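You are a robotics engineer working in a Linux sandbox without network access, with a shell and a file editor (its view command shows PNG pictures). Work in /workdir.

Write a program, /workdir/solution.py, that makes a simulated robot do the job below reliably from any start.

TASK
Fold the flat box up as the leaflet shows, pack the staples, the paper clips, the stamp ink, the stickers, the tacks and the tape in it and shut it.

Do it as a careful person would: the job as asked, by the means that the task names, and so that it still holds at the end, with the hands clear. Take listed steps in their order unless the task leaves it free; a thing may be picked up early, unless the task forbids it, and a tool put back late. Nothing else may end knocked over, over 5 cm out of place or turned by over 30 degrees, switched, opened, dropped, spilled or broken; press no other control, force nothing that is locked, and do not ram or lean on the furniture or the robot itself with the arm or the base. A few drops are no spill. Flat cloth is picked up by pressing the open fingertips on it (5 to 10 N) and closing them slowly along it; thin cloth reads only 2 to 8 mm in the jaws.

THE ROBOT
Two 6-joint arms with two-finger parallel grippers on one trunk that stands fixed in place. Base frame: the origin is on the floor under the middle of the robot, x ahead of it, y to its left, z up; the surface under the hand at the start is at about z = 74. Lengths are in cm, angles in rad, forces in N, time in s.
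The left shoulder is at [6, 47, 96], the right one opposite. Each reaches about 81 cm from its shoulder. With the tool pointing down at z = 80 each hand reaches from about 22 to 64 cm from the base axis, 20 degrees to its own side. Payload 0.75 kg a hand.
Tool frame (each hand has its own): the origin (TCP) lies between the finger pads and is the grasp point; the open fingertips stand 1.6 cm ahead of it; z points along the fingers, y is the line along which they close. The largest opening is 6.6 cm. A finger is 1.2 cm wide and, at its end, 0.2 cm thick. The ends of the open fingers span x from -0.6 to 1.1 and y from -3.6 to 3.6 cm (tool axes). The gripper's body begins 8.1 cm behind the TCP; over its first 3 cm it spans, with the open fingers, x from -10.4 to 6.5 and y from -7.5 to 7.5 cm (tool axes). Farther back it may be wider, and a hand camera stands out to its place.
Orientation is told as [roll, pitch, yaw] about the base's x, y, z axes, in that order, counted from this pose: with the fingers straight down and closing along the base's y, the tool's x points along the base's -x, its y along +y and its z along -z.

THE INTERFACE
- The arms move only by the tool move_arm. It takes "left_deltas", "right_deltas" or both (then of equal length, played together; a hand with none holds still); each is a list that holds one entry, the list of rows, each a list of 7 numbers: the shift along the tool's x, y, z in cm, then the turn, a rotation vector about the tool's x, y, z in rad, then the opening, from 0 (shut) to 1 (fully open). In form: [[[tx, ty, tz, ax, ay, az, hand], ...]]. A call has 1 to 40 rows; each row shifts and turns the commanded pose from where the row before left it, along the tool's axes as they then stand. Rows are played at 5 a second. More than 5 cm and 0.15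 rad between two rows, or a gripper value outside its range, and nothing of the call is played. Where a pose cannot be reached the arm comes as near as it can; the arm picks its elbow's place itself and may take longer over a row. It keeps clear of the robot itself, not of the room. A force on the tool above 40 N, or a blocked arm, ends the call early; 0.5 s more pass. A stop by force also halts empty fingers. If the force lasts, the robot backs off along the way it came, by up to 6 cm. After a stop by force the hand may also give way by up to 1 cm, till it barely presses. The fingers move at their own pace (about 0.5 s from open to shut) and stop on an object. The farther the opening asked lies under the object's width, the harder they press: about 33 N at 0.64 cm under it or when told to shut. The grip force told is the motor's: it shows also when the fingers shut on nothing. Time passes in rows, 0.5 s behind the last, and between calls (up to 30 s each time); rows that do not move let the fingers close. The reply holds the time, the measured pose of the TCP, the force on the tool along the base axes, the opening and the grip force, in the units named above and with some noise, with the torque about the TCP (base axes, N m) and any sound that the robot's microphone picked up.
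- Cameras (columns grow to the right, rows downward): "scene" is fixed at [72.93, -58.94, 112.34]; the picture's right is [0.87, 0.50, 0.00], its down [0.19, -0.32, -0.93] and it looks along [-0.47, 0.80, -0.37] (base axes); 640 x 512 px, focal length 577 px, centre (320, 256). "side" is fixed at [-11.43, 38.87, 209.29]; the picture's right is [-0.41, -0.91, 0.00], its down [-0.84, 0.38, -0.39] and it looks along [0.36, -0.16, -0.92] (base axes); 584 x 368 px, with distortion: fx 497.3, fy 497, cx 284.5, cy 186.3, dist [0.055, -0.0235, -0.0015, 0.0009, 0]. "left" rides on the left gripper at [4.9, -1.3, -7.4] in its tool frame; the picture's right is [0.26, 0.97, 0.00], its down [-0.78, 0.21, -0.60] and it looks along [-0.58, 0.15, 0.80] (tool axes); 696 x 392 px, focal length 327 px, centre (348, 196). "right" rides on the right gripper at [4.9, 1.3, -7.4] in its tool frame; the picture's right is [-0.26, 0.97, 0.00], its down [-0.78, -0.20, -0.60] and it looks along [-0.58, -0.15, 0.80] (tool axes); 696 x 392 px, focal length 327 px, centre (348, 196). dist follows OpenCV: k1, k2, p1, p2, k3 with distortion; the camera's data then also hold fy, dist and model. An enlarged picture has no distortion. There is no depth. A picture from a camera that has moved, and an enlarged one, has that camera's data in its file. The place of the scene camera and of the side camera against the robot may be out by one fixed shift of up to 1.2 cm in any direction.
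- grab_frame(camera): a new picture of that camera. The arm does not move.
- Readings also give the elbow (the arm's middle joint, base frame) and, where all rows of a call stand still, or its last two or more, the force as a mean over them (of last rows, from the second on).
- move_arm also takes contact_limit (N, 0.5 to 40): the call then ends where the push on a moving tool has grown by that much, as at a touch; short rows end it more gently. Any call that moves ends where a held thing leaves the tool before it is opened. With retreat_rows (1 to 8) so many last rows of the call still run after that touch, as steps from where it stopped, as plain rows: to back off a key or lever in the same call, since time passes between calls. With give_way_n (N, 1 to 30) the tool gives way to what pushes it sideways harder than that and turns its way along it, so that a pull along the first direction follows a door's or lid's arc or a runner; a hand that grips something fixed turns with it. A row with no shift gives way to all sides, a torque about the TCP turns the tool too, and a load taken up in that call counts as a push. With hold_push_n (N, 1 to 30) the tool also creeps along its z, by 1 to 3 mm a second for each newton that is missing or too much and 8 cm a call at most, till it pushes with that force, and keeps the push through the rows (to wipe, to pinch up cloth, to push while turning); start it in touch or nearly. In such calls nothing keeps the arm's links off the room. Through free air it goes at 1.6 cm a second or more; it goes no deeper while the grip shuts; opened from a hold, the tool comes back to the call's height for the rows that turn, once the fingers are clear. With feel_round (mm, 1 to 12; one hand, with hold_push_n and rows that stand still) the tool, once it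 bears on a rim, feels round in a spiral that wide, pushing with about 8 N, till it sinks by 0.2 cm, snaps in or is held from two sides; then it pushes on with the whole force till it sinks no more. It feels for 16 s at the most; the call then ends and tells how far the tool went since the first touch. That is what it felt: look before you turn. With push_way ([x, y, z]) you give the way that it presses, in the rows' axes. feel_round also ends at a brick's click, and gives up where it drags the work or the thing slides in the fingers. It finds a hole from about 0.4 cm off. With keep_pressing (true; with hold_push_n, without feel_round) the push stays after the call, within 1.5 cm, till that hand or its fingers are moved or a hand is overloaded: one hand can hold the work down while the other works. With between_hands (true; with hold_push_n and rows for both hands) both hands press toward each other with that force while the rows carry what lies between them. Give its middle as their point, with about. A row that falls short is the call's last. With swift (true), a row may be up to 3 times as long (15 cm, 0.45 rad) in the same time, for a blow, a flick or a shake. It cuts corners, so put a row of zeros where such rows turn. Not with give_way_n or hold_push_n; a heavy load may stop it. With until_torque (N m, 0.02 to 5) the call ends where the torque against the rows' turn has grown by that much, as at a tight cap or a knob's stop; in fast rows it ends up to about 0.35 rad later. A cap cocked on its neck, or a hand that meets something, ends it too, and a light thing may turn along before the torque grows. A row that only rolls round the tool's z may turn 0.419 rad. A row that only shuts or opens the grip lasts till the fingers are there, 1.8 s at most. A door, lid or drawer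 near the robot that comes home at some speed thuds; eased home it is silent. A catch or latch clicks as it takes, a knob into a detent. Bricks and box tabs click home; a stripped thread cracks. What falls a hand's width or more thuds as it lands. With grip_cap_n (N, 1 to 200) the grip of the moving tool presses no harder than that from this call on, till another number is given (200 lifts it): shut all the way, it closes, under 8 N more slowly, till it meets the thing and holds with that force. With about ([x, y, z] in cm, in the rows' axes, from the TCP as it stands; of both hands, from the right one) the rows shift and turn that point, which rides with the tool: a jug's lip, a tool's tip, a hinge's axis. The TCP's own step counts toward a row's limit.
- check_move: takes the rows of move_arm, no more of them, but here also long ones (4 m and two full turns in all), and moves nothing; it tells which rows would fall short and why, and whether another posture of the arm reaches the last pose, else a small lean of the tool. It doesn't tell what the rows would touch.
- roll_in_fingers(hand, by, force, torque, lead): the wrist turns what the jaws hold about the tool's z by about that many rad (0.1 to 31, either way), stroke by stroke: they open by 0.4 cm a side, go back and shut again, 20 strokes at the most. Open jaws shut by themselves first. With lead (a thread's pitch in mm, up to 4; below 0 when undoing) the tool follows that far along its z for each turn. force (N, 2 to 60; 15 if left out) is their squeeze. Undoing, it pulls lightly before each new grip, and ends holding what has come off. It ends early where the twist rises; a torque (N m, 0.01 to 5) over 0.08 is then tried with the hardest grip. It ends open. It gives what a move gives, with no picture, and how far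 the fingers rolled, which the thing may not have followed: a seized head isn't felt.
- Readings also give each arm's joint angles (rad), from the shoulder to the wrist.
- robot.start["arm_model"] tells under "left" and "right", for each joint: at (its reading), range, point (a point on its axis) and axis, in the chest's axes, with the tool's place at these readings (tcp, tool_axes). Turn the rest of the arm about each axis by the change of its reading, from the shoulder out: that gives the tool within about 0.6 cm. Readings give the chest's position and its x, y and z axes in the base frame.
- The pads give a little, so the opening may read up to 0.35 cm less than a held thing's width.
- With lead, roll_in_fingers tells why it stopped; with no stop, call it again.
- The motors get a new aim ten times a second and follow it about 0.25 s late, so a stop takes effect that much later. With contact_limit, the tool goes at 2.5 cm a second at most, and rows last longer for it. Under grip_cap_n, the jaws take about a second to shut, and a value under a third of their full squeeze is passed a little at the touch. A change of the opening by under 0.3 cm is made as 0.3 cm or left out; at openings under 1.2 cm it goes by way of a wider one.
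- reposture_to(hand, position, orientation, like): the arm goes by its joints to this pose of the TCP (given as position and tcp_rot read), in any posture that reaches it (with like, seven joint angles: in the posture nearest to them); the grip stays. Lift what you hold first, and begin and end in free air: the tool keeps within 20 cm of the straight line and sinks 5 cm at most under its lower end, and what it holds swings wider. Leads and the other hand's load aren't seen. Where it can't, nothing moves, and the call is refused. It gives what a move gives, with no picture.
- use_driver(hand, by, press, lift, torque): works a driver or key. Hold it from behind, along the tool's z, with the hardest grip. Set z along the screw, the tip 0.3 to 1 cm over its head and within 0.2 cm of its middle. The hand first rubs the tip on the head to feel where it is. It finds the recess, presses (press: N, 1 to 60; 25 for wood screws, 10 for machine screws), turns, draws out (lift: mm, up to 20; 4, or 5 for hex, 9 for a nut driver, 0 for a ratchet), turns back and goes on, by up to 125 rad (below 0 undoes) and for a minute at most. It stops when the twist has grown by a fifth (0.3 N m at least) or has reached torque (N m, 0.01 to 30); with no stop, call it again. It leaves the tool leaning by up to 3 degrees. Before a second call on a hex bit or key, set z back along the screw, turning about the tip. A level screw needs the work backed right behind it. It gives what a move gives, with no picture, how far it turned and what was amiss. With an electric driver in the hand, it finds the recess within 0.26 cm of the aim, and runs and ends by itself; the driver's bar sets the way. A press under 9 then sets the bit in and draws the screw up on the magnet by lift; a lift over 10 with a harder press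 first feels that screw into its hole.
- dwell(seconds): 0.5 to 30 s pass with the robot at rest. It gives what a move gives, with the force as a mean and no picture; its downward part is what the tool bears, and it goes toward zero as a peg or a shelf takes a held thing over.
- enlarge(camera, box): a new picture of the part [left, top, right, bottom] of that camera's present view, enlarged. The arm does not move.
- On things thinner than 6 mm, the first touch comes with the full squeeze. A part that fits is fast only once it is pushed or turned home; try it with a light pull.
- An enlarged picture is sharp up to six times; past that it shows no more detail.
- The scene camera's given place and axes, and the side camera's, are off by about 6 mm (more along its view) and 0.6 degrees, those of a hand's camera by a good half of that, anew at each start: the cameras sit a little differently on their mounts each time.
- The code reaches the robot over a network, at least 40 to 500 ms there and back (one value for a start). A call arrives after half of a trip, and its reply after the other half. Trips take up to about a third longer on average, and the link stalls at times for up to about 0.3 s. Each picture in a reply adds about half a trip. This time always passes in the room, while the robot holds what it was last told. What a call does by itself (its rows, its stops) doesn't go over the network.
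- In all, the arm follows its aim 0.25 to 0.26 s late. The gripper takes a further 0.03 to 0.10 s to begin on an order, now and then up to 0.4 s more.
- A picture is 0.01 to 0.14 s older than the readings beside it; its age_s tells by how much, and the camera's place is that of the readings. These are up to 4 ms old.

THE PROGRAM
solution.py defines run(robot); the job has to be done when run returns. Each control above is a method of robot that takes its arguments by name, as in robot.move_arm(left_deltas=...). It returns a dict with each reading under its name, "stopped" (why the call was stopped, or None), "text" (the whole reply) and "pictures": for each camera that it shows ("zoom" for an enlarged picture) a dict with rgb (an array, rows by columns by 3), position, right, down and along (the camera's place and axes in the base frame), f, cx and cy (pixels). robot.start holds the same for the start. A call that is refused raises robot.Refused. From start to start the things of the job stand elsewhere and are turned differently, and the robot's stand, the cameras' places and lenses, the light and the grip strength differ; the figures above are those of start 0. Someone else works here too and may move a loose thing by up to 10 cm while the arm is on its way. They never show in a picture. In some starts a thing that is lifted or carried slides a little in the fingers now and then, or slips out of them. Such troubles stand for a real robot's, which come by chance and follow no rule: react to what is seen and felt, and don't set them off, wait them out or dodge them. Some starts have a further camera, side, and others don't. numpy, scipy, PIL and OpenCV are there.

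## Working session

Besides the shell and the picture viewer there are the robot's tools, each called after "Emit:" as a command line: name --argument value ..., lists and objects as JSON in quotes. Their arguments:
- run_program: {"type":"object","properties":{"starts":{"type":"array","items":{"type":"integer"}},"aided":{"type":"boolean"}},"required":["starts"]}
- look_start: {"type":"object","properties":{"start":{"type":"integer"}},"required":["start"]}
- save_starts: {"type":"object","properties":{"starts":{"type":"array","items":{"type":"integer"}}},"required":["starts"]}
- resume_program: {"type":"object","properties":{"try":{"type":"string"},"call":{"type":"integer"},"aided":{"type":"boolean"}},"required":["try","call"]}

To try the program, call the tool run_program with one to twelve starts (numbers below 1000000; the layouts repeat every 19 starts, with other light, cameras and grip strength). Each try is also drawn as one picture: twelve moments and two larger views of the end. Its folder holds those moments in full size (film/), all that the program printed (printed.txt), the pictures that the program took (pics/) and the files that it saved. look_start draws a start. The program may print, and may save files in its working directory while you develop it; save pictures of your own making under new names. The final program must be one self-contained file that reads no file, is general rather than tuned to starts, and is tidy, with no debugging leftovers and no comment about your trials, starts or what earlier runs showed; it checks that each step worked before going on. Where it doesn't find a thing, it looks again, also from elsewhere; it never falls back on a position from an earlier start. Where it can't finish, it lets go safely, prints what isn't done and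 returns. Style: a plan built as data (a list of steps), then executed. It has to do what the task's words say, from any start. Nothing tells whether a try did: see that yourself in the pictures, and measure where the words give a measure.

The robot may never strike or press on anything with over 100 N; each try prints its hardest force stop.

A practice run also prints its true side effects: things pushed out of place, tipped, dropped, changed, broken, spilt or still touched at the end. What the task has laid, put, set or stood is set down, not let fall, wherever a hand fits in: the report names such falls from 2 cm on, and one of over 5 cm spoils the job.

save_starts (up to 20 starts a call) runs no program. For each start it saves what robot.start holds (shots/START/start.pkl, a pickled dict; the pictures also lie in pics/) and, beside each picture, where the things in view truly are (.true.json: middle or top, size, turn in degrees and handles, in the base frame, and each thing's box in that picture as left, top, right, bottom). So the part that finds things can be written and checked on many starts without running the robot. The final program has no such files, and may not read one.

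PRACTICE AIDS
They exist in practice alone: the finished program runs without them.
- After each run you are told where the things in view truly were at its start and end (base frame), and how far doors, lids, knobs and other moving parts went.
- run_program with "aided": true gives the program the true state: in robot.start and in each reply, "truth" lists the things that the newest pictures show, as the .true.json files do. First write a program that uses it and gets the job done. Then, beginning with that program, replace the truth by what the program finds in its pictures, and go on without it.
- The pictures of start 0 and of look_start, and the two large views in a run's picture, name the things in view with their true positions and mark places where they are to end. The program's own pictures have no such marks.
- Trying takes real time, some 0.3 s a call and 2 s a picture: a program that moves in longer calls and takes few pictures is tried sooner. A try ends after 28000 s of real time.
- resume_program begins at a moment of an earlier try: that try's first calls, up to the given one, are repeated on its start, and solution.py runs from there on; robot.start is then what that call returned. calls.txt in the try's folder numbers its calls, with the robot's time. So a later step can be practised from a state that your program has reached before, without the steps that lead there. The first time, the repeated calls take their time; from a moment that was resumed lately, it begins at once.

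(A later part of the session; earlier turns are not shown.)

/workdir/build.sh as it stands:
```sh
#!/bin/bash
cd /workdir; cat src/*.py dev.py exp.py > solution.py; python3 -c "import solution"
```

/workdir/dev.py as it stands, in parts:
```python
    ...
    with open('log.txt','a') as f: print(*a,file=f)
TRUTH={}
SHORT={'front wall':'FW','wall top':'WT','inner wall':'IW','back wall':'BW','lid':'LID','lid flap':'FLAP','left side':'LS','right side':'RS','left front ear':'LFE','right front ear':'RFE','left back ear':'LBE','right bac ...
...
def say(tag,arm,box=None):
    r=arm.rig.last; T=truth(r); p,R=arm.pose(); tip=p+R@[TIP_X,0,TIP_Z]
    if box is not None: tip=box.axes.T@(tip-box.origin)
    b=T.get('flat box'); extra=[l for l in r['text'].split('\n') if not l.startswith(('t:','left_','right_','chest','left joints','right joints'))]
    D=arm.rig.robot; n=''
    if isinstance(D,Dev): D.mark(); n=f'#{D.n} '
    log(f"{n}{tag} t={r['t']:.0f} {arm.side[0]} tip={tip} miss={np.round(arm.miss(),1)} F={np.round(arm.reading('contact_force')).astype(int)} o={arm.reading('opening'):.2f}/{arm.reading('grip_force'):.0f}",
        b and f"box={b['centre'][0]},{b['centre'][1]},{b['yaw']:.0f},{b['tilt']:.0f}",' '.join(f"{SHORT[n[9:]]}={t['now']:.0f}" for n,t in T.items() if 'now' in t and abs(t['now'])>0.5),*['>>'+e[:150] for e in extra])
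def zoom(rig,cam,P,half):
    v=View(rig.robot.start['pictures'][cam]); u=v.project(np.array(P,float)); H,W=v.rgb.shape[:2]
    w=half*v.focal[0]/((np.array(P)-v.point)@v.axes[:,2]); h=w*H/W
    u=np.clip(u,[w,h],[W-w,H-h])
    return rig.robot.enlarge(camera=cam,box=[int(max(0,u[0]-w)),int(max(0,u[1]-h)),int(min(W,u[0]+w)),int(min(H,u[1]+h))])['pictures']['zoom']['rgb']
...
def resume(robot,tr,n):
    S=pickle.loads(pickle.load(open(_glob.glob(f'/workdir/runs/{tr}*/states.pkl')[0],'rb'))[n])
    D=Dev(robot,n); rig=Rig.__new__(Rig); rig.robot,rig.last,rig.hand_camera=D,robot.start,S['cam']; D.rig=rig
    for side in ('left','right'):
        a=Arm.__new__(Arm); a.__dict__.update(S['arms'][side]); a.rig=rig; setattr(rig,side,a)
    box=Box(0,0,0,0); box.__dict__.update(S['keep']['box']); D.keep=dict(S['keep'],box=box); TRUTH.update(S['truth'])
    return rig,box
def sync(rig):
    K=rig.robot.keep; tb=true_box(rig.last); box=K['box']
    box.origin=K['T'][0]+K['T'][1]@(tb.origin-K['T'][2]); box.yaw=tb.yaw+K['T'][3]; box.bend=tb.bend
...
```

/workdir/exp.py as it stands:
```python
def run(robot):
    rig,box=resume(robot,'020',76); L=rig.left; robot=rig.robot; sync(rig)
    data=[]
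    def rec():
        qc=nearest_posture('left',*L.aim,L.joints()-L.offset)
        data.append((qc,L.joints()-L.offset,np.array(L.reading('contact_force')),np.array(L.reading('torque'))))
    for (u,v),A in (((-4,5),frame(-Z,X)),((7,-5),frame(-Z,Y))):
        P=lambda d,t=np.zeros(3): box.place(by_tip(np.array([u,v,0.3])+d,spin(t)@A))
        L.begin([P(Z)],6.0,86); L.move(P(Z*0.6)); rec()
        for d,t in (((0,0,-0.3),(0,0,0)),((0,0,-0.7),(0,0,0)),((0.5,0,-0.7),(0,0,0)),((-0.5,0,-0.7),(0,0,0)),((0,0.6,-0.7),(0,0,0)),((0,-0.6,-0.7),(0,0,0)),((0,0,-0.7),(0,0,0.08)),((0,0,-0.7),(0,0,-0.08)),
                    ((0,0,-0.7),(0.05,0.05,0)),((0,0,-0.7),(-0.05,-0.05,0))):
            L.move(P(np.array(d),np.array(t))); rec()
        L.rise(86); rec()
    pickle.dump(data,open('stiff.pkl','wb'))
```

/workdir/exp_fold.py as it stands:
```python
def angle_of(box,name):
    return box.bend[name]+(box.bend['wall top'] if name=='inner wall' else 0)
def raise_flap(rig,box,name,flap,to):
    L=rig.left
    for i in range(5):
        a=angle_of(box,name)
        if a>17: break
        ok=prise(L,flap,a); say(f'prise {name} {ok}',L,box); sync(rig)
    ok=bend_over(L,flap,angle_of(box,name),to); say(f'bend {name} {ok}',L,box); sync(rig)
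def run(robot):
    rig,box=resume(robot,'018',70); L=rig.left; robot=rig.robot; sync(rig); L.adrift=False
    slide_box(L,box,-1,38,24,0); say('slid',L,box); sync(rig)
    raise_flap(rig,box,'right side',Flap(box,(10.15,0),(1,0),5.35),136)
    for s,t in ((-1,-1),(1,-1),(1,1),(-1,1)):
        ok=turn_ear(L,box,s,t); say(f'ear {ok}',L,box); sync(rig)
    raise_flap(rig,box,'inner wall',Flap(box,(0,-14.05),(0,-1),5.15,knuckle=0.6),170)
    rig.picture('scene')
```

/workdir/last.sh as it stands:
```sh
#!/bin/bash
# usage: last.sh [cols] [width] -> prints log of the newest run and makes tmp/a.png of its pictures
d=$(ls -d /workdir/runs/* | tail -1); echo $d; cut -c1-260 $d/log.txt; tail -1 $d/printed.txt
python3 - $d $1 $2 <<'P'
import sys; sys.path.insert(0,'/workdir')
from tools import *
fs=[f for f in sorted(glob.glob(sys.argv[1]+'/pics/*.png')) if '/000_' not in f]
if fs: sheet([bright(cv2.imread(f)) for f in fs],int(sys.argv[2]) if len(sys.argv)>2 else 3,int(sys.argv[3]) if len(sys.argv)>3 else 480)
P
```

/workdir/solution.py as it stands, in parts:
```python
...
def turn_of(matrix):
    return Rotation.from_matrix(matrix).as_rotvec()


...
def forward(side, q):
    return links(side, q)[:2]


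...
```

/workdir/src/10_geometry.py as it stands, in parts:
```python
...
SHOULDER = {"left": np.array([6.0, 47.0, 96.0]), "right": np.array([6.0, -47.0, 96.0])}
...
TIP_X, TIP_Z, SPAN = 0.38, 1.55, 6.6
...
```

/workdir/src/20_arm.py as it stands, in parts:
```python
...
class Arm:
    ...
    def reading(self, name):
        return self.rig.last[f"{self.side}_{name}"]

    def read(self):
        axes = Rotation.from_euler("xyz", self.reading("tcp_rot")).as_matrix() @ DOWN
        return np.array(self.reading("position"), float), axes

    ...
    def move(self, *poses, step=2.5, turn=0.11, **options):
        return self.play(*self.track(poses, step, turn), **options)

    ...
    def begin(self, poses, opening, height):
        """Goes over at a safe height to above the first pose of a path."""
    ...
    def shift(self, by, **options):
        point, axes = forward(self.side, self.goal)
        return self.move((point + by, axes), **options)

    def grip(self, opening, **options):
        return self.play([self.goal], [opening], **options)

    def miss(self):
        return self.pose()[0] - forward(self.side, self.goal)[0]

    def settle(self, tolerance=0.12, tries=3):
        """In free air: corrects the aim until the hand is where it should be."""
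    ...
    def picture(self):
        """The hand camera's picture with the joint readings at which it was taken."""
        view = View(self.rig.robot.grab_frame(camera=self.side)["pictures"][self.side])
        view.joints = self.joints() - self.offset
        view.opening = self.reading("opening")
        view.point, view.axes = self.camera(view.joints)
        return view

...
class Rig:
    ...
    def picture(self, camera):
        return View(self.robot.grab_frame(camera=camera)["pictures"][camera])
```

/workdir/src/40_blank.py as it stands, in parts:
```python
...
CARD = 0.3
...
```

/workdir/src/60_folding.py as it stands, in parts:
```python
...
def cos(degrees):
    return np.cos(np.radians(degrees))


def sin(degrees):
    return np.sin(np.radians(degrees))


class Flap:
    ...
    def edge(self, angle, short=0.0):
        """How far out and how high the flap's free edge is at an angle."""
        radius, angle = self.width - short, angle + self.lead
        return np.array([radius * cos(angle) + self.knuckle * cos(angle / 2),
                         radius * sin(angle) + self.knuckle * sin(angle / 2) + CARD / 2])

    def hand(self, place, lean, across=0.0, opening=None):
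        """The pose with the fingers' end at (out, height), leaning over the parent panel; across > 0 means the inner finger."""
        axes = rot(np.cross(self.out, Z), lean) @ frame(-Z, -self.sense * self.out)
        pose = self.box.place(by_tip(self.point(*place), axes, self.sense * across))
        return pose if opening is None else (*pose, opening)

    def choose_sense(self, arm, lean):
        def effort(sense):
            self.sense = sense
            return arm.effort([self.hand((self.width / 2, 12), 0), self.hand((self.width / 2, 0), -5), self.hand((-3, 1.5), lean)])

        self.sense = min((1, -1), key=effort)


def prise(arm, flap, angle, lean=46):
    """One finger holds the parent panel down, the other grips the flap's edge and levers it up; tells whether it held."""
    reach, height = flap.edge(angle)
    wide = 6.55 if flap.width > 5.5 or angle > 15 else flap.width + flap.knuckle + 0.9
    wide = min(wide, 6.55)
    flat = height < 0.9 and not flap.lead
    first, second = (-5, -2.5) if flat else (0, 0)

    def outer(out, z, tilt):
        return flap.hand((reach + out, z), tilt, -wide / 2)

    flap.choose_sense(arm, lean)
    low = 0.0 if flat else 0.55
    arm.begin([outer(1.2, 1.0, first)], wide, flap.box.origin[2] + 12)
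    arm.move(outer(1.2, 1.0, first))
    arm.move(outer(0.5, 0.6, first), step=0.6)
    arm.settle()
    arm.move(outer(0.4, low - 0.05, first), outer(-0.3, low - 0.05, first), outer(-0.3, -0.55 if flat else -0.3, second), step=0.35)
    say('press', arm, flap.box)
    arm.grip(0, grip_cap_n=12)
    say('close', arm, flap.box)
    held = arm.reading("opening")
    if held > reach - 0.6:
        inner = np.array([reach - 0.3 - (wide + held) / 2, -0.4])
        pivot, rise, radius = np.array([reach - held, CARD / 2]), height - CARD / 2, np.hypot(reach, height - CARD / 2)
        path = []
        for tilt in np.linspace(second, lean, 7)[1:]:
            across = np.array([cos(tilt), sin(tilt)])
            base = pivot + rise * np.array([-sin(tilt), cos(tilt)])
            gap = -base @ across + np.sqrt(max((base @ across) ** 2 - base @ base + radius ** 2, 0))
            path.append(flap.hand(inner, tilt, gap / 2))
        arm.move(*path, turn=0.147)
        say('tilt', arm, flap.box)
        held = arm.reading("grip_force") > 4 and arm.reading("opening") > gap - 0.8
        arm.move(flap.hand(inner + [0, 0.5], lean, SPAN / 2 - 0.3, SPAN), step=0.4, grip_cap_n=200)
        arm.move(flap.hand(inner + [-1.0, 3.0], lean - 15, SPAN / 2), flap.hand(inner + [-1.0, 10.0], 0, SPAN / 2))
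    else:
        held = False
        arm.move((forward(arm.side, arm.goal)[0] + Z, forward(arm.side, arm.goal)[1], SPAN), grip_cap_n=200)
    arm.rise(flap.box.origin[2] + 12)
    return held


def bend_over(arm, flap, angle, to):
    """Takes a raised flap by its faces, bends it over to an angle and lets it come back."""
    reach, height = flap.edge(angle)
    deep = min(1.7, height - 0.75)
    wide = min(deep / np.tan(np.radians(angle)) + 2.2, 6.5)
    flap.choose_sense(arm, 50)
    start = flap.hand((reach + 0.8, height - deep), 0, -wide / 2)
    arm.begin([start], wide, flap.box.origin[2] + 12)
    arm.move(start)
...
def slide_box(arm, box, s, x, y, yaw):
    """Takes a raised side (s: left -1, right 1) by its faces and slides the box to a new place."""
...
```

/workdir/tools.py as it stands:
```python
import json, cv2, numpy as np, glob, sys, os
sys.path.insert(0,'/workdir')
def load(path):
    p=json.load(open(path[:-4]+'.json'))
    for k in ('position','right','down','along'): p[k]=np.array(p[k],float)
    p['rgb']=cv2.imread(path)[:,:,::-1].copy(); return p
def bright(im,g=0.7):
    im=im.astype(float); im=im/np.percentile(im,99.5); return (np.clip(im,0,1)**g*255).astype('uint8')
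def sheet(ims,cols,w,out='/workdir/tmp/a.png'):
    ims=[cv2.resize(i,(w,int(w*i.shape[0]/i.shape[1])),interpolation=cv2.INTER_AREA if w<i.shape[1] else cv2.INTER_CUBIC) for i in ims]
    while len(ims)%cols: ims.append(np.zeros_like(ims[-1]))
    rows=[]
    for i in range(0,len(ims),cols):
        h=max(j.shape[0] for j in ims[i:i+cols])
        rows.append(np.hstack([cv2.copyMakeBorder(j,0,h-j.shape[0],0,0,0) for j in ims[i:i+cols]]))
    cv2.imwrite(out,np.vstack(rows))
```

Emit:
resume_program --try "020_start11" --call 76

```text
start 11: the program ran to its end; ended at 196 s after 26 calls; force stops 0; side effects: none; picture: runs/021_start11/film.png
truly, at the start (base frame, cm): flat box middle [42.7, 23.6, 74.1], turned -3.0 degrees; staples middle [33.3, -20.1, 75.3], turned -22.0 degrees; flat box inside top [42.7, 23.8, 74.3], turned -3.0 degrees; paper clips middle [41.3, -23.9, 75.4], turned -29.0 degrees; stamp ink middle [36.6, -13.1, 75.7], turned -23.0 degrees; stickers middle [44.6, -16.8, 75.3], turned -27.0 degrees; tacks middle [39.9, -6.0, 75.4], turned -20.0 degrees; tape middle [47.9, -9.7, 75.3], turned -28.0 degrees; grey goods tray middle [40.6, -14.9, 74.6], turned -25.0 degrees; flat box left front ear middle [29.3, 13.0, 74.1], turned to -0.0 degrees (shut 90.0, open 0.0); flat box inner wall middle [41.8, 6.4, 74.1], turned to -0.0 degrees (shut 90.0, open 0.0); flat box wall top middle [41.9, 9.3, 74.1], turned to -0.0 degrees (shut 90.0, open 0.0); flat box front wall middle [42.1, 12.3, 74.1], turned to -0.0 degrees (shut 90.0, open 0.0); flat box left side middle [29.9, 24.3, 74.1], turned to 0.0 degrees (shut 90.0, open 0.0); flat box right front ear middle [54.9, 11.7, 74.1], turned to -0.0 degrees (shut 90.0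, open 0.0); flat box left back ear middle [30.5, 35.5, 74.1], turned to 0.0 degrees (shut 90.0, open 0.0)
truly, at the end (base frame, cm): flat box middle [39.3, 24.2, 74.1], turned 1.0 degrees; staples middle [33.3, -20.1, 75.3], turned -22.0 degrees; flat box inside top [39.3, 24.3, 74.3], turned 1.0 degrees; paper clips middle [41.3, -23.9, 75.4], turned -29.0 degrees; stamp ink middle [36.6, -13.1, 75.7], turned -23.0 degrees; stickers middle [44.6, -16.8, 75.3], turned -27.0 degrees; tacks middle [39.9, -6.0, 75.4], turned -20.0 degrees; tape middle [47.9, -9.7, 75.3], turned -28.0 degrees; flat box right side middle [52.1, 24.4, 74.2], turned to 0.4 degrees (shut 90.0, open 0.0); flat box right front ear middle [52.4, 13.2, 74.2], turned to 0.2 degrees (shut 90.0, open 0.0); flat box front wall middle [39.6, 12.8, 74.2], turned to 0.0 degrees (shut 90.0, open 0.0); flat box wall top middle [39.6, 9.9, 74.2], turned to -0.0 degrees (shut 90.0, open 0.0); flat box inner wall middle [39.7, 6.9, 74.2], turned to -0.0 degrees (shut 90.0, open 0.0); flat box left side middle [28.7, 23.9, 76.8], turned to 79.8 degrees (shut 90.0, open 0.0); flat box right back ear middle [51.9, 35.7, 74.2], turned to 0.2 degrees (shut 90.0, open 0.0); flat box back wall middle [39.1, 35.5, 74.2], turned to 0.0 degrees (shut 90.0, open 0.0)
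truly, parts that move: flat box left front ear turns from 90 (shut) to 0 (open) degrees: -0 at the start, -0.8 to -0 on the way, -0.8 at the end; flat box inner wall turns from 90 (shut) to 0 (open) degrees: -0 at the start, -0 to -0 on the way, -0 at the end; flat box wall top turns from 90 (shut) to 0 (open) degrees: -0 at the start, -0 to -0 on the way, -0 at the end; flat box front wall turns from 90 (shut) to 0 (open) degrees: -0 at the start, -0 to 0.2 on the way, 0 at the end; flat box left side turns from 90 (shut) to 0 (open) degrees: 0 at the start, 0 to 89.5 on the way, 79.8 at the end; flat box right front ear turns from 90 (shut) to 0 (open) degrees: -0 at the start, -0 to 0.2 on the way, 0.2 at the end; flat box left back ear turns from 90 (shut) to 0 (open) degrees: 0 at the start, -0.8 to 0 on the way, -0.8 at the end; flat box back wall turns from 90 (shut) to 0 (open) degrees: 0 at the start, -0.1 to 0.1 on the way, 0 at the end
```

```bash
cd /workdir && python3 - <<'E'
from solution import *
D=pickle.load(open(sorted(_g:=__import__('glob').glob('runs/*/stiff.pkl'))[-1],'rb'))
def jac(q):
    p,R=forward('left',q); J=np.zeros((6,6))
    for i in range(6):
        d=np.zeros(6); d[i]=1e-5; p2,R2=forward('left',q+d)
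        J[:3,i]=(p2-p)/1e-5; J[3:,i]=turn_of(R2@R.T)/1e-5
    return J
T=np.array([-(jac(q).T@np.r_[F,100*M]) for qc,q,F,M in D]); E=np.array([qc-q for qc,q,F,M in D])
for i in range(6):
    out=[]
    for sl in (slice(0,12),slice(12,24)):
        A=np.c_[E[sl,i],np.ones(12)]; c,res=np.linalg.lstsq(A,T[sl,i],rcond=None)[:2]
        out.append(f"k={c[0]/100:.1f} Nm/rad zero at {-c[1]/c[0]*1000:.1f} mrad rms {np.sqrt(res[0]/12):.1f} Ncm range {E[sl,i].min()*1000:.0f}..{E[sl,i].max()*1000:.0f}")
    print(i,*out,sep=' | ')
print(np.array([np.r_[F] for qc,q,F,M in D]).round(0).T)
E
```

```text
0 | k=48.0 Nm/rad zero at -1.0 mrad rms 21.6 Ncm range -9..27 | k=53.5 Nm/rad zero at 3.1 mrad rms 34.4 Ncm range -14..17
1 | k=151.2 Nm/rad zero at -19.9 mrad rms 112.3 Ncm range -22..15 | k=74.9 Nm/rad zero at -36.8 mrad rms 95.4 Ncm range -36..9
2 | k=90.9 Nm/rad zero at -8.9 mrad rms 51.6 Ncm range -14..9 | k=70.5 Nm/rad zero at -14.3 mrad rms 48.1 Ncm range -24..6
3 | k=16.5 Nm/rad zero at -2.9 mrad rms 21.5 Ncm range -7..8 | k=46.7 Nm/rad zero at 0.6 mrad rms 16.6 Ncm range -4..8
4 | k=47.0 Nm/rad zero at 3.0 mrad rms 63.3 Ncm range -16..4 | k=24.1 Nm/rad zero at 10.8 mrad rms 75.0 Ncm range -20..3
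5 | k=5.4 Nm/rad zero at 10.1 mrad rms 9.1 Ncm range -15..15 | k=8.8 Nm/rad zero at 1.3 mrad rms 3.8 Ncm range -12..11
[[ 0. -2. -6. -8.  4. -2. -5.  2.  2. -6. -1. -0.  0. -1. -4. -7.  4. -2. -3.  4. -1. -5.  1. -0.]
 [-0.  1.  4.  3. -0. -1.  8.  2. -1.  4. -0. -0. -0.  2.  3.  2. -2.  0.  5. -2. -1.  4. -1. -1.]
 [ 1.  8. 22. 18.  5.  4. 20.  9.  3. 18. 11. -1.  0.  6. 12. 11.  2.  3.  8.  2.  2.  9.  5. -1.]]
```

```bash
cd /workdir && python3 - <<'E'
from solution import *
D=pickle.load(open(sorted(_g:=__import__('glob').glob('runs/*/stiff.pkl'))[-1],'rb'))
def jac(q):
    p,R=forward('left',q); J=np.zeros((6,6))
    for i in range(6):
        d=np.zeros(6); d[i]=1e-5; p2,R2=forward('left',q+d)
        J[:3,i]=(p2-p)/1e-5; J[3:,i]=turn_of(R2@R.T)/1e-5
    return J
T=np.array([-(jac(q).T@np.r_[F,100*M]) for qc,q,F,M in D]); E=np.array([qc-q for qc,q,F,M in D])
for t,e,d in zip(T,E,D): print(np.round(e*1000).astype(int),np.round(t/100,1),np.round(d[2]),np.round(d[3],2))
E
```

```text
[ 3 -5  4 -2 -8  1] [-0.   0.3  0.3 -0.   0.1 -0. ] [ 0. -0.  1.] [0.   0.   0.01]
[  3  -1   4   0 -11   1] [ 0.1  2.3  0.4  0.  -0.3 -0.1] [-2.  1.  8.] [ 0.09 -0.18  0.08]
[  4  11   2   0 -16   1] [ 0.3  6.2  0.5  0.1 -1.2 -0.2] [-6.  4. 22.] [ 0.3  -0.56  0.24]
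[ -5   9 -12   5 -13 -10] [-0.3  4.6 -0.6 -0.1 -1.3 -0.1] [-8.  3. 18.] [ 0.15 -0.42  0.14]
[ 19 -12   9   0  -1  15] [0.7 2.3 2.4 0.3 0.6 0.1] [ 4. -0.  5.] [ 0.07  0.12 -0.07]
[ -9   1 -11  -7   0   3] [-0.6  0.9 -0.  -0.3 -0.3 -0.1] [-2. -1.  4.] [0.05 0.08 0.09]
[ 27  12 -14   0 -10   9] [ 1.5  5.  -0.6  0.5 -1.6 -0.1] [-5.  8. 20.] [ 0.24 -0.32  0.12]
[ 2 -9  2  8 -2  6] [ 0.6  3.   1.5  0.4 -0.1  0.2] [2. 2. 9.] [ 0.09  0.3  -0.15]
[ -3 -10   2   1  -2 -15] [ 0.1  1.5  1.5 -0.1  0.3 -0.1] [ 2. -1.  3.] [0.01 0.13 0.12]
[  1  15 -14   6   4  -2] [ 0.   4.9  0.   0.2 -1.2 -0. ] [-6.  4. 18.] [-0.01 -0.41 -0.01]
[ -7  -4   4   8  -9 -10] [-0.1  3.2  1.3 -0.1 -0.2 -0. ] [-1. -0. 11.] [0.1  0.35 0.03]
[ -2 -22 -10  -2  -7   8] [-0.2 -0.4 -0.3 -0.1 -0.   0. ] [-0. -0. -1.] [-0.01  0.01 -0.01]
[ 4 -8 -1  0 -8  2] [-0.1  0.3  0.3  0.   0.1  0. ] [ 0. -0.  0.] [ 0.05  0.02 -0.01]
[  4  -5  -1   0 -12   2] [ 0.4  2.3  0.5  0.2 -0.5  0. ] [-1.  2.  6.] [ 0.02  0.02 -0.01]
[  4   4  -2   0 -20   2] [-0.1  4.3  0.5  0.  -1.3 -0. ] [-4.  3. 12.] [0.15 0.14 0.05]
[-10   4 -15   0  -8 -12] [-0.8  3.8 -0.2 -0.2 -1.6 -0.2] [-7.  2. 11.] [0.31 0.07 0.17]
[ 10 -24   5   1   1   5] [0.1 1.7 2.1 0.2 0.8 0.1] [ 4. -2.  2.] [ 0.07  0.05 -0.06]
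[-14 -12 -12  -4   3  -6] [-0.6  1.  -0.1 -0.2 -0.5 -0. ] [-2.  0.  3.] [0.07 0.04 0.04]
[ 17   7 -24   8   1   3] [ 1.4  2.7 -0.3  0.6 -1.3  0. ] [-3.  5.  8.] [ 0.26  0.11 -0.01]
[  3 -26   6   3  -4  11] [0.1 1.7 2.  0.2 0.7 0.1] [ 4. -2.  2.] [ 0.11  0.04 -0.09]
[  0 -16  -8   1  -4 -11] [-0.8  0.7  0.2 -0.3 -0.2 -0.1] [-1. -1.  2.] [0.08 0.05 0.11]
[  7   9 -21  -1   0   9] [-0.   3.4  0.1 -0.  -1.1  0.1] [-5.  4.  9.] [-0.25  0.02 -0.12]
[ -6 -19   2   7 -12  -6] [-0.2  2.7  1.6  0.1  0.2 -0. ] [ 1. -1.  5.] [0.24 0.06 0.05]
[  3 -36 -12  -4   1   9] [-0.4 -0.6 -0.3 -0.2  0.  -0. ] [-0. -1. -1.] [-0.02 -0.01  0.02]
```

```bash
cd /workdir && python3 - <<'E'
s=open('src/60_folding.py').read()
old=s[s.index("    arm.move(outer(0.4, low - 0.05, first), outer(-0.3"):s.index("    arm.grip(0, grip_cap_n=12)\n    say('close', arm, flap.box)\n    held = arm")]
new='''    depth = 0.5 * arm.give()
    arm.move(outer(0.4, low - 0.05, first), outer(-0.3, low - 0.05, first), outer(-0.3, -depth, second), step=0.35)
    for _ in range(3):
        say('press', arm, flap.box)
        push = arm.reading("contact_force")[2]
        if push > 16:
            break
        depth += (21 - max(push, 5)) / 30 * arm.give()
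        arm.move(outer(-0.3, -depth, second), step=0.35)
'''
s=s.replace(old,new).replace("inner = np.array([reach - 0.3 - (wide + held) / 2, -0.4])","inner = np.array([reach - 0.3 - (wide + held) / 2, -depth - wide * sin(second)])")
s=s.replace("arm.move(flap.hand(inner + [0, 0.5], lean, SPAN / 2 - 0.3, SPAN), step=0.4, grip_cap_n=200)\n        arm.move(flap.hand(inner + [-1.0, 3.0], lean - 15, SPAN / 2), flap.hand(inner + [-1.0, 10.0], 0, SPAN / 2))",
"inner[1] = 0.3\n        arm.move(flap.hand(inner, lean, SPAN / 2, SPAN), step=0.4, grip_cap_n=200)\n        arm.move(flap.hand(inner + [-1.0, 3.0], lean - 15, SPAN / 2), flap.hand(inner + [-1.0, 10.0], 0, SPAN / 2))")
s=s.replace("arm.move((forward(arm.side, arm.goal)[0] + Z, forward(arm.side, arm.goal)[1], SPAN), grip_cap_n=200)","arm.shift(Z * (depth + 1.5))")
open('src/60_folding.py','w').write(s)
s=open('src/20_arm.py').read()
s=s.replace('''    def miss(self):''','''    def give(self):
        """How soft the arm is here, against its stiffness at half reach."""
        return max(0.8, (np.hypot(*(forward(self.side, self.goal)[0] - SHOULDER[self.side])[:2]) / 36) ** 2)

    def miss(self):''')
open('src/20_arm.py','w').write(s)
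s=open('exp_fold.py').read()
s=s.replace("resume(robot,'018',70)","resume(robot,'020',76)").replace("    slide_box(L,box,-1,38,24,0); say('slid',L,box); sync(rig)\n","").replace("for i in range(5):","for i in range(4):")
open('exp.py','w').write(s)
E
./build.sh
```

```text
(no output)
```

Emit:
resume_program --try "020_start11" --call 76 --aided true

```text
start 11: the program crashed; ended at 251 s after 40 calls; force stops 0; side effects: none; picture: runs/022_start11/film.png
truly, at the start (base frame, cm): flat box middle [42.7, 23.6, 74.1], turned -3.0 degrees; staples middle [33.3, -20.1, 75.3], turned -22.0 degrees; flat box inside top [42.7, 23.8, 74.3], turned -3.0 degrees; paper clips middle [41.3, -23.9, 75.4], turned -29.0 degrees; stamp ink middle [36.6, -13.1, 75.7], turned -23.0 degrees; stickers middle [44.6, -16.8, 75.3], turned -27.0 degrees; tacks middle [39.9, -6.0, 75.4], turned -20.0 degrees; tape middle [47.9, -9.7, 75.3], turned -28.0 degrees; grey goods tray middle [40.6, -14.9, 74.6], turned -25.0 degrees; flat box left front ear middle [29.3, 13.0, 74.1], turned to -0.0 degrees (shut 90.0, open 0.0); flat box inner wall middle [41.8, 6.4, 74.1], turned to -0.0 degrees (shut 90.0, open 0.0); flat box wall top middle [41.9, 9.3, 74.1], turned to -0.0 degrees (shut 90.0, open 0.0); flat box front wall middle [42.1, 12.3, 74.1], turned to -0.0 degrees (shut 90.0, open 0.0); flat box left side middle [29.9, 24.3, 74.1], turned to 0.0 degrees (shut 90.0, open 0.0); flat box right front ear middle [54.9, 11.7, 74.1], turned to -0.0 degrees (shut 90.0, open 0.0); flat box left back ear middle [30.5, 35.5, 74.1], turned to 0.0 degrees (shut 90.0, open 0.0)
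truly, at the end (base frame, cm): flat box middle [40.4, 23.8, 74.1], turned 2.0 degrees; staples middle [33.3, -20.1, 75.3], turned -22.0 degrees; flat box inside top [40.4, 23.9, 74.3], turned 2.0 degrees; paper clips middle [41.3, -23.9, 75.4], turned -29.0 degrees; stamp ink middle [36.6, -13.1, 75.7], turned -23.0 degrees; stickers middle [44.6, -16.8, 75.3], turned -27.0 degrees; tacks middle [39.9, -6.0, 75.4], turned -20.0 degrees; tape middle [47.9, -9.7, 75.3], turned -28.0 degrees; flat box right side middle [53.2, 24.2, 74.2], turned to 0.2 degrees (shut 90.0, open 0.0); flat box right front ear middle [53.5, 13.0, 74.2], turned to 0.2 degrees (shut 90.0, open 0.0); flat box right back ear middle [52.8, 35.5, 74.2], turned to 0.5 degrees (shut 90.0, open 0.0); flat box front wall middle [40.8, 12.5, 74.2], turned to 0.1 degrees (shut 90.0, open 0.0); flat box back wall middle [40.0, 35.1, 74.1], turned to 0.0 degrees (shut 90.0, open 0.0); flat box leaflet middle [71.0, 33.5, 87.3], turned -91.0 degrees; flat box wall top middle [40.9, 9.5, 74.2], turned to -0.0 degrees (shut 90.0, open 0.0); flat box inner wall middle [41.0, 6.5, 74.2], turned to -0.0 degrees (shut 90.0, open 0.0)
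truly, parts that move: flat box left front ear turns from 90 (shut) to 0 (open) degrees: -0 at the start, -0.8 to -0 on the way, -0.8 at the end; flat box inner wall turns from 90 (shut) to 0 (open) degrees: -0 at the start, -0 to -0 on the way, -0 at the end; flat box wall top turns from 90 (shut) to 0 (open) degrees: -0 at the start, -0 to -0 on the way, -0 at the end; flat box front wall turns from 90 (shut) to 0 (open) degrees: -0 at the start, -0 to 0.2 on the way, 0.1 at the end; flat box left side turns from 90 (shut) to 0 (open) degrees: 0 at the start, 0 to 80.2 on the way, 79.4 at the end; flat box right front ear turns from 90 (shut) to 0 (open) degrees: -0 at the start, -0 to 0.3 on the way, 0.2 at the end; flat box left back ear turns from 90 (shut) to 0 (open) degrees: 0 at the start, -0.8 to 0 on the way, -0.8 at the end; flat box back wall turns from 90 (shut) to 0 (open) degrees: -0 at the start, -0 to 0.5 on the way, 0 at the end
Traceback (most recent call last):
  File "solution.py", line 723, in run
    raise_flap(rig,box,'right side',Flap(box,(10.15,0),(1,0),5.35),136)
    ~~~~~~~~~~^^^^^^^^^^^^^^^^^^^^^^^^^^^^^^^^^^^^^^^^^^^^^^^^^^^^^^^^^
  File "solution.py", line 720, in raise_flap
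    ok=bend_over(L,flap,angle_of(box,name),to); say(f'bend {name} {ok}',L,box); sync(rig)
  File "solution.py", line 572, in bend_over
    arm.begin([start], wide, flap.box.origin[2] + 12)
    ~~~~~~~~~^^^^^^^^^^^^^^^^^^^^^^^^^^^^^^^^^^^^^^^^
  File "solution.py", line 213, in begin
    raise Trouble(f"the {self.side} hand cannot work at {np.round(poses[0][0])}")
<run_path>.Trouble: the left hand cannot work at [138.  24.  76.]
```

```bash
cd /workdir && ./last.sh 1 640
```

```text
/workdir/runs/022_start11
#82 press t=172 l tip=[12.32  0.03  0.22] miss=[0.2 0.  1.1] F=[0 1 9] o=6.33/2 box=38.4,24.8,1,0 
#83 press t=174 l tip=[12.35  0.02  0.17] miss=[0.3 0.  1.8] F=[-9  8 27] o=6.40/5 box=38.4,24.8,1,0 
#84 close t=179 l tip=[12.34  0.    0.19] miss=[0.3 0.  1.8] F=[-7  5 28] o=6.18/10 box=38.5,24.7,1,0 
#85 tilt t=183 l tip=[11.09 -0.55  1.24] miss=[ 0.1 -0.5  0.6] F=[-3  1  8] o=2.04/0 box=39.5,24.3,1,0 LS=80
#87 prise right side False t=187 l tip=[11.21  0.18 10.2 ] miss=[-0.1  0.2 -0.1] F=[-3  1  0] o=6.55/0 box=39.4,24.4,1,0 LS=80
#93 press t=195 l tip=[12.48  0.06  0.27] miss=[0.4 0.1 1.2] F=[0 0 8] o=6.33/2 box=39.4,24.4,1,0 
#94 press t=197 l tip=[12.57  0.06  0.24] miss=[0.5 0.1 2. ] F=[-9  5 28] o=6.40/5 box=39.4,24.4,1,0 
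#95 close t=203 l tip=[12.57 -0.05  0.24] miss=[ 0.5 -0.   2. ] F=[-8  6 27] o=6.14/10 box=39.5,24.3,1,0 
#96 tilt t=205 l tip=[11.47 -0.51  1.82] miss=[ 0.4 -0.5  1.4] F=[-4  2 15] o=3.51/0 box=40.3,24.0,2,0 LS=80
#98 prise right side False t=210 l tip=[11.39  0.19 10.25] miss=[ 0.1  0.2 -0.1] F=[-3  2  1] o=6.55/0 box=40.2,24.0,2,0 LS=80
#102 press t=216 l tip=[12.45  0.07  0.28] miss=[0.4 0.1 1.2] F=[0 1 8] o=6.33/1 box=40.2,24.0,2,0 
#103 press t=217 l tip=[12.57  0.03  0.27] miss=[0.5 0.  2.1] F=[-9  7 26] o=6.40/4 box=40.2,24.0,2,0 
#104 close t=223 l tip=[12.58 -0.02  0.27] miss=[ 0.5 -0.   2.1] F=[-11   7  25] o=6.07/9 box=40.4,24.0,2,0 
#105 tilt t=225 l tip=[11.69 -0.5   1.88] miss=[ 0.7 -0.5  1.5] F=[-4  2 15] o=3.74/0 box=41.2,23.6,2,0 LS=80
#107 prise right side False t=230 l tip=[11.36  0.2  10.4 ] miss=[0.  0.2 0.1] F=[-3  1  0] o=6.59/0 box=41.0,23.7,2,0 LS=80
#111 press t=237 l tip=[12.46  0.13  0.21] miss=[0.4 0.1 1.2] F=[0 0 9] o=6.36/2 box=41.0,23.7,2,0 
#112 press t=238 l tip=[12.58  0.18  0.23] miss=[0.5 0.2 2.1] F=[-11   6  26] o=6.44/5 box=41.0,23.7,2,0 
#113 close t=244 l tip=[12.65 -0.06  0.28] miss=[ 0.5 -0.   2.1] F=[-7  5 25] o=6.07/10 box=41.2,23.6,2,0 
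#114 tilt t=246 l tip=[11.66 -0.45  1.85] miss=[ 0.6 -0.4  1.5] F=[-5  3 16] o=3.59/0 box=42.0,23.3,3,0 LS=79
#116 prise right side False t=250 l tip=[11.35  0.17 10.19] miss=[-0.   0.2 -0.1] F=[-2  2  0] o=6.59/0 box=40.4,23.8,2,0 
<run_path>.Trouble: the left hand cannot work at [138.  24.  76.]
```

```bash
cd /workdir && python3 - <<'E'
s=open('src/60_folding.py').read()
a=s.index("def prise("); b=s.index("def bend_over(")
s=s[:a]+'''def prise(arm, flap, angle, lean=46):
    """One finger holds the parent panel down, the other grips the flap's edge and levers it up; tells whether it held."""
    reach, height = flap.edge(angle)
    wide = min(reach + 1.0, 6.55) if angle < 15 else 6.55
    flat = height < 0.9 and not flap.lead

    def outer(out, z, tilt, *opening):
        return flap.hand((reach + out, z), tilt, -wide / 2, *opening)

    flap.choose_sense(arm, lean)
    arm.begin([outer(1.2, 1.0, -7)], wide, flap.box.origin[2] + 12)
    arm.move(outer(0.9, 1.0, -7), outer(0.8, 0.5, -7))
    arm.settle()
    give = arm.give()
    touch = -0.15 * give if flat else 0.35
    arm.move(outer(0.8, touch, -7), outer(-0.7, touch, -7), step=0.4)
    say('drag', arm, flap.box); DBG and arm.picture()
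    out = -0.7 + np.clip(arm.miss() @ (flap.box.axes @ flap.out), 0, 0.6)
    depth, first = 0.6 * give, -3.5 if flat else -1.0
    for _ in range(3):
        arm.move(outer(out, -depth, first), step=0.4)
        say('press', arm, flap.box)
        push = arm.reading("contact_force")[2]
        if push > 15:
            break
        depth += (20 - max(push, 5)) / 35 * give
    arm.grip(0, grip_cap_n=12)
    say('close', arm, flap.box)
    arm.move(outer(out, -depth, -0.8), turn=0.007)
    say('level', arm, flap.box); DBG and arm.picture()
    held = arm.reading("opening")
    if held > reach - 0.6:
        inner = np.array([reach + out - (wide + held) / 2, 0.1 - depth])
        pivot, rise, radius = np.array([reach - held, CARD / 2]), height - CARD / 2, np.hypot(reach, height - CARD / 2)
        path = []
        for tilt in np.linspace(0, lean, 7)[1:]:
            across = np.array([cos(tilt), sin(tilt)])
            base = pivot + rise * np.array([-sin(tilt), cos(tilt)])
            gap = -base @ across + np.sqrt(max((base @ across) ** 2 - base @ base + radius ** 2, 0))
            path.append(flap.hand(inner, tilt, gap / 2))
        arm.move(*path, turn=0.147)
        say('tilt', arm, flap.box)
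        held = arm.reading("grip_force") > 4 and arm.reading("opening") > gap - 0.8
        inner[1] = 0.3
        arm.move(flap.hand(inner, lean, SPAN / 2, SPAN), step=0.5, grip_cap_n=200)
        arm.move(flap.hand(inner + [-1.0, 3.0], lean - 15, SPAN / 2), flap.hand(inner + [-1.0, 10.0], 0, SPAN / 2))
    else:
        held = False
        arm.shift(Z * (depth + 1.5))
    arm.rise(flap.box.origin[2] + 12)
    return held


'''+s[b:]
open('src/60_folding.py','w').write(s)
s=open('exp.py').read()
s=s.replace("    ok=bend_over","    if angle_of(box,name)<15: raise SystemExit\n    ok=bend_over")
s="DBG=True\n"+s.replace("; sync(rig)\n    if angle_of","; sync(rig)\n        globals()['DBG']=False\n    if angle_of")
open('exp.py','w').write(s)
s=open('dev.py').read()
s=s.replace("if 'now' in t and abs(t['now'])>0.5","if 'now' in t and abs(t['now']-LAST.get(n,0))>0.9").replace("TRUTH={}","TRUTH={}; LAST={}")
s=s.replace("def zoom(","    for n,t in T.items():\n        if 'now' in t and abs(t['now']-LAST.get(n,0))>0.9: LAST[n]=t['now']\ndef zoom(")
open('dev.py','w').write(s)
E
./build.sh
```

```text
(no output)
```

Emit:
resume_program --try "020_start11" --call 76 --aided true

```text
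start 11: the program ran to its end; ended at 263 s after 47 calls; force stops 0; side effects: none; picture: runs/023_start11/film.png
truly, at the start (base frame, cm): flat box middle [42.7, 23.6, 74.1], turned -3.0 degrees; staples middle [33.3, -20.1, 75.3], turned -22.0 degrees; flat box inside top [42.7, 23.8, 74.3], turned -3.0 degrees; paper clips middle [41.3, -23.9, 75.4], turned -29.0 degrees; stamp ink middle [36.6, -13.1, 75.7], turned -23.0 degrees; stickers middle [44.6, -16.8, 75.3], turned -27.0 degrees; tacks middle [39.9, -6.0, 75.4], turned -20.0 degrees; tape middle [47.9, -9.7, 75.3], turned -28.0 degrees; grey goods tray middle [40.6, -14.9, 74.6], turned -25.0 degrees; flat box left front ear middle [29.3, 13.0, 74.1], turned to -0.0 degrees (shut 90.0, open 0.0); flat box inner wall middle [41.8, 6.4, 74.1], turned to -0.0 degrees (shut 90.0, open 0.0); flat box wall top middle [41.9, 9.3, 74.1], turned to -0.0 degrees (shut 90.0, open 0.0); flat box front wall middle [42.1, 12.3, 74.1], turned to -0.0 degrees (shut 90.0, open 0.0); flat box left side middle [29.9, 24.3, 74.1], turned to 0.0 degrees (shut 90.0, open 0.0); flat box right front ear middle [54.9, 11.7, 74.1], turned to -0.0 degrees (shut 90.0, open 0.0); flat box left back ear middle [30.5, 35.5, 74.1], turned to 0.0 degrees (shut 90.0, open 0.0)
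truly, at the end (base frame, cm): flat box middle [40.9, 23.7, 74.1], turned 2.0 degrees; staples middle [33.3, -20.1, 75.3], turned -22.0 degrees; flat box inside top [40.9, 23.9, 74.3], turned 2.0 degrees; paper clips middle [41.3, -23.9, 75.4], turned -29.0 degrees; stamp ink middle [36.6, -13.1, 75.7], turned -23.0 degrees; stickers middle [44.6, -16.8, 75.3], turned -27.0 degrees; tacks middle [39.9, -6.0, 75.4], turned -20.0 degrees; tape middle [47.9, -9.7, 75.3], turned -28.0 degrees; flat box right side middle [53.7, 24.1, 74.2], turned to 0.1 degrees (shut 90.0, open 0.0); flat box right front ear middle [54.0, 12.8, 74.2], turned to 0.2 degrees (shut 90.0, open 0.0); flat box right back ear middle [53.4, 35.3, 74.2], turned to 0.4 degrees (shut 90.0, open 0.0); flat box front wall middle [41.3, 12.4, 74.2], turned to 0.1 degrees (shut 90.0, open 0.0); flat box back wall middle [40.6, 35.0, 74.1], turned to -0.0 degrees (shut 90.0, open 0.0); flat box wall top middle [41.3, 9.4, 74.2], turned to -0.0 degrees (shut 90.0, open 0.0); flat box leaflet middle [71.0, 33.5, 87.3], turned -91.0 degrees; flat box left side middle [30.3, 23.4, 76.8], turned to 79.4 degrees (shut 90.0, open 0.0)
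truly, parts that move: flat box left front ear turns from 90 (shut) to 0 (open) degrees: -0 at the start, -0.8 to -0 on the way, -0.8 at the end; flat box inner wall turns from 90 (shut) to 0 (open) degrees: -0 at the start, -0 to -0 on the way, -0 at the end; flat box wall top turns from 90 (shut) to 0 (open) degrees: -0 at the start, -0 to -0 on the way, -0 at the end; flat box front wall turns from 90 (shut) to 0 (open) degrees: -0 at the start, -0 to 0.1 on the way, 0.1 at the end; flat box left side turns from 90 (shut) to 0 (open) degrees: 0 at the start, 0 to 80.2 on the way, 79.4 at the end; flat box right front ear turns from 90 (shut) to 0 (open) degrees: -0 at the start, -0 to 0.2 on the way, 0.2 at the end; flat box left back ear turns from 90 (shut) to 0 (open) degrees: 0 at the start, -0.8 to 0 on the way, -0.8 at the end; flat box back wall turns from 90 (shut) to 0 (open) degrees: -0 at the start, -0 to 0.1 on the way, -0 at the end
```

```bash
cd /workdir && ./last.sh 3 500
```

```text
/workdir/runs/023_start11
#80 drag t=170 l tip=[11.91 -0.05  0.51] miss=[ 0.2 -0.1  0.4] F=[ 4 -1  1] o=6.40/1 box=38.1,24.8,0,0 
#82 press t=172 l tip=[11.93 -0.04  0.19] miss=[ 0.1 -0.   1.2] F=[-5  3 10] o=6.25/0 box=38.1,24.8,0,0 
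#83 press t=173 l tip=[12.05 -0.05  0.26] miss=[ 0.2 -0.1  1.8] F=[-13   7  26] o=6.18/0 box=38.1,24.8,0,0 
#84 close t=179 l tip=[12.33 -0.04  0.22] miss=[ 0.4 -0.   1.8] F=[-4  4 26] o=5.59/9 box=38.2,24.8,0,0 
#85 level t=181 l tip=[12.33 -0.08  0.32] miss=[ 0.4 -0.1  2. ] F=[-5  3 18] o=5.59/10 box=38.2,24.8,0,0 RS=3
#87 tilt t=185 l tip=[11.32 -0.61  1.18] miss=[ 0.3 -0.6  0.9] F=[-1  0 10] o=1.85/0 box=39.2,24.4,1,0 RS=0 LS=80
#89 prise right side False t=189 l tip=[11.25 -0.04 10.19] miss=[-0.1 -0.  -0.1] F=[-3  2  0] o=6.59/0 box=39.0,24.4,1,0 
#95 drag t=197 l tip=[12.04  0.1   0.58] miss=[0.4 0.1 0.5] F=[ 4 -1  0] o=6.59/0 box=38.8,24.4,1,0 
#96 press t=199 l tip=[12.15 -0.02  0.24] miss=[ 0.1 -0.   1.3] F=[-4  2 11] o=6.47/0 box=38.7,24.5,1,0 
#97 press t=200 l tip=[12.27 -0.03  0.24] miss=[ 0.2 -0.   1.8] F=[-11   6  24] o=6.44/0 box=38.7,24.5,1,0 
#98 close t=206 l tip=[12.49 -0.07  0.23] miss=[ 0.5 -0.1  1.8] F=[-5  4 23] o=5.74/10 box=38.9,24.4,1,0 
#99 level t=208 l tip=[12.54 -0.09  0.38] miss=[ 0.5 -0.1  2.1] F=[-3  2 16] o=5.74/10 box=38.9,24.4,1,0 RS=3
#100 tilt t=210 l tip=[11.6  -0.52  1.5 ] miss=[ 0.5 -0.5  1.2] F=[-3  1 13] o=2.77/0 box=39.8,24.1,1,0 RS=0
#102 prise right side False t=214 l tip=[11.39  0.11 10.37] miss=[-0.   0.1  0.1] F=[-3  1  0] o=6.59/0 box=39.6,24.2,1,0 
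#105 drag t=220 l tip=[11.84  0.05  0.52] miss=[0.2 0.1 0.5] F=[ 4 -1 -1] o=6.59/0 box=39.3,24.2,1,0 
#106 press t=221 l tip=[11.93  0.07  0.26] miss=[0.1 0.1 1.3] F=[-4  2 12] o=6.44/0 box=39.2,24.2,1,0 
#107 press t=222 l tip=[12.    0.08  0.26] miss=[0.2 0.1 1.8] F=[-15   9  25] o=6.36/0 box=39.2,24.2,1,0 
#108 close t=228 l tip=[12.33  0.07  0.17] miss=[0.5 0.1 1.7] F=[-5  4 23] o=5.66/9 box=39.3,24.2,1,0 
#109 level t=230 l tip=[12.38  0.09  0.34] miss=[0.6 0.1 2.1] F=[-4  3 16] o=5.62/10 box=39.3,24.2,1,0 RS=3
#110 tilt t=233 l tip=[11.31 -0.43  1.56] miss=[ 0.4 -0.4  1.2] F=[-4  2 14] o=2.77/0 box=40.0,24.0,1,0 RS=0
#112 prise right side False t=237 l tip=[11.23  0.05 10.39] miss=[-0.1  0.1  0.1] F=[-2  0  0] o=6.59/0 box=39.9,24.0,1,0 
#116 drag t=244 l tip=[12.2   0.07  0.47] miss=[0.5 0.1 0.4] F=[ 5 -2  0] o=6.59/0 box=39.9,24.0,1,0 
#117 press t=245 l tip=[12.4   0.03  0.19] miss=[0.2 0.  1.3] F=[-6  2 12] o=6.47/0 box=39.9,24.0,1,0 
#118 press t=246 l tip=[12.52  0.01  0.23] miss=[0.3 0.  1.8] F=[-13   9  26] o=6.40/0 box=39.9,24.0,1,0 
#119 close t=252 l tip=[12.79 -0.01  0.15] miss=[ 0.6 -0.   1.7] F=[-7  5 24] o=5.74/10 box=40.1,24.0,1,0 
#120 level t=254 l tip=[12.81 -0.09  0.33] miss=[ 0.6 -0.1  2.1] F=[-4  3 16] o=5.74/10 box=40.1,24.0,1,0 RS=3
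#121 tilt t=258 l tip=[11.21 -0.62  0.55] miss=[ 0.  -0.6  0.2] F=[1 0 2] o=0.00/1 box=41.0,23.6,2,0 RS=0
#123 prise right side False t=262 l tip=[11.58 -0.03 10.13] miss=[-0.  -0.  -0.2] F=[-3  1  0] o=6.59/0 box=40.9,23.7,2,0 
```

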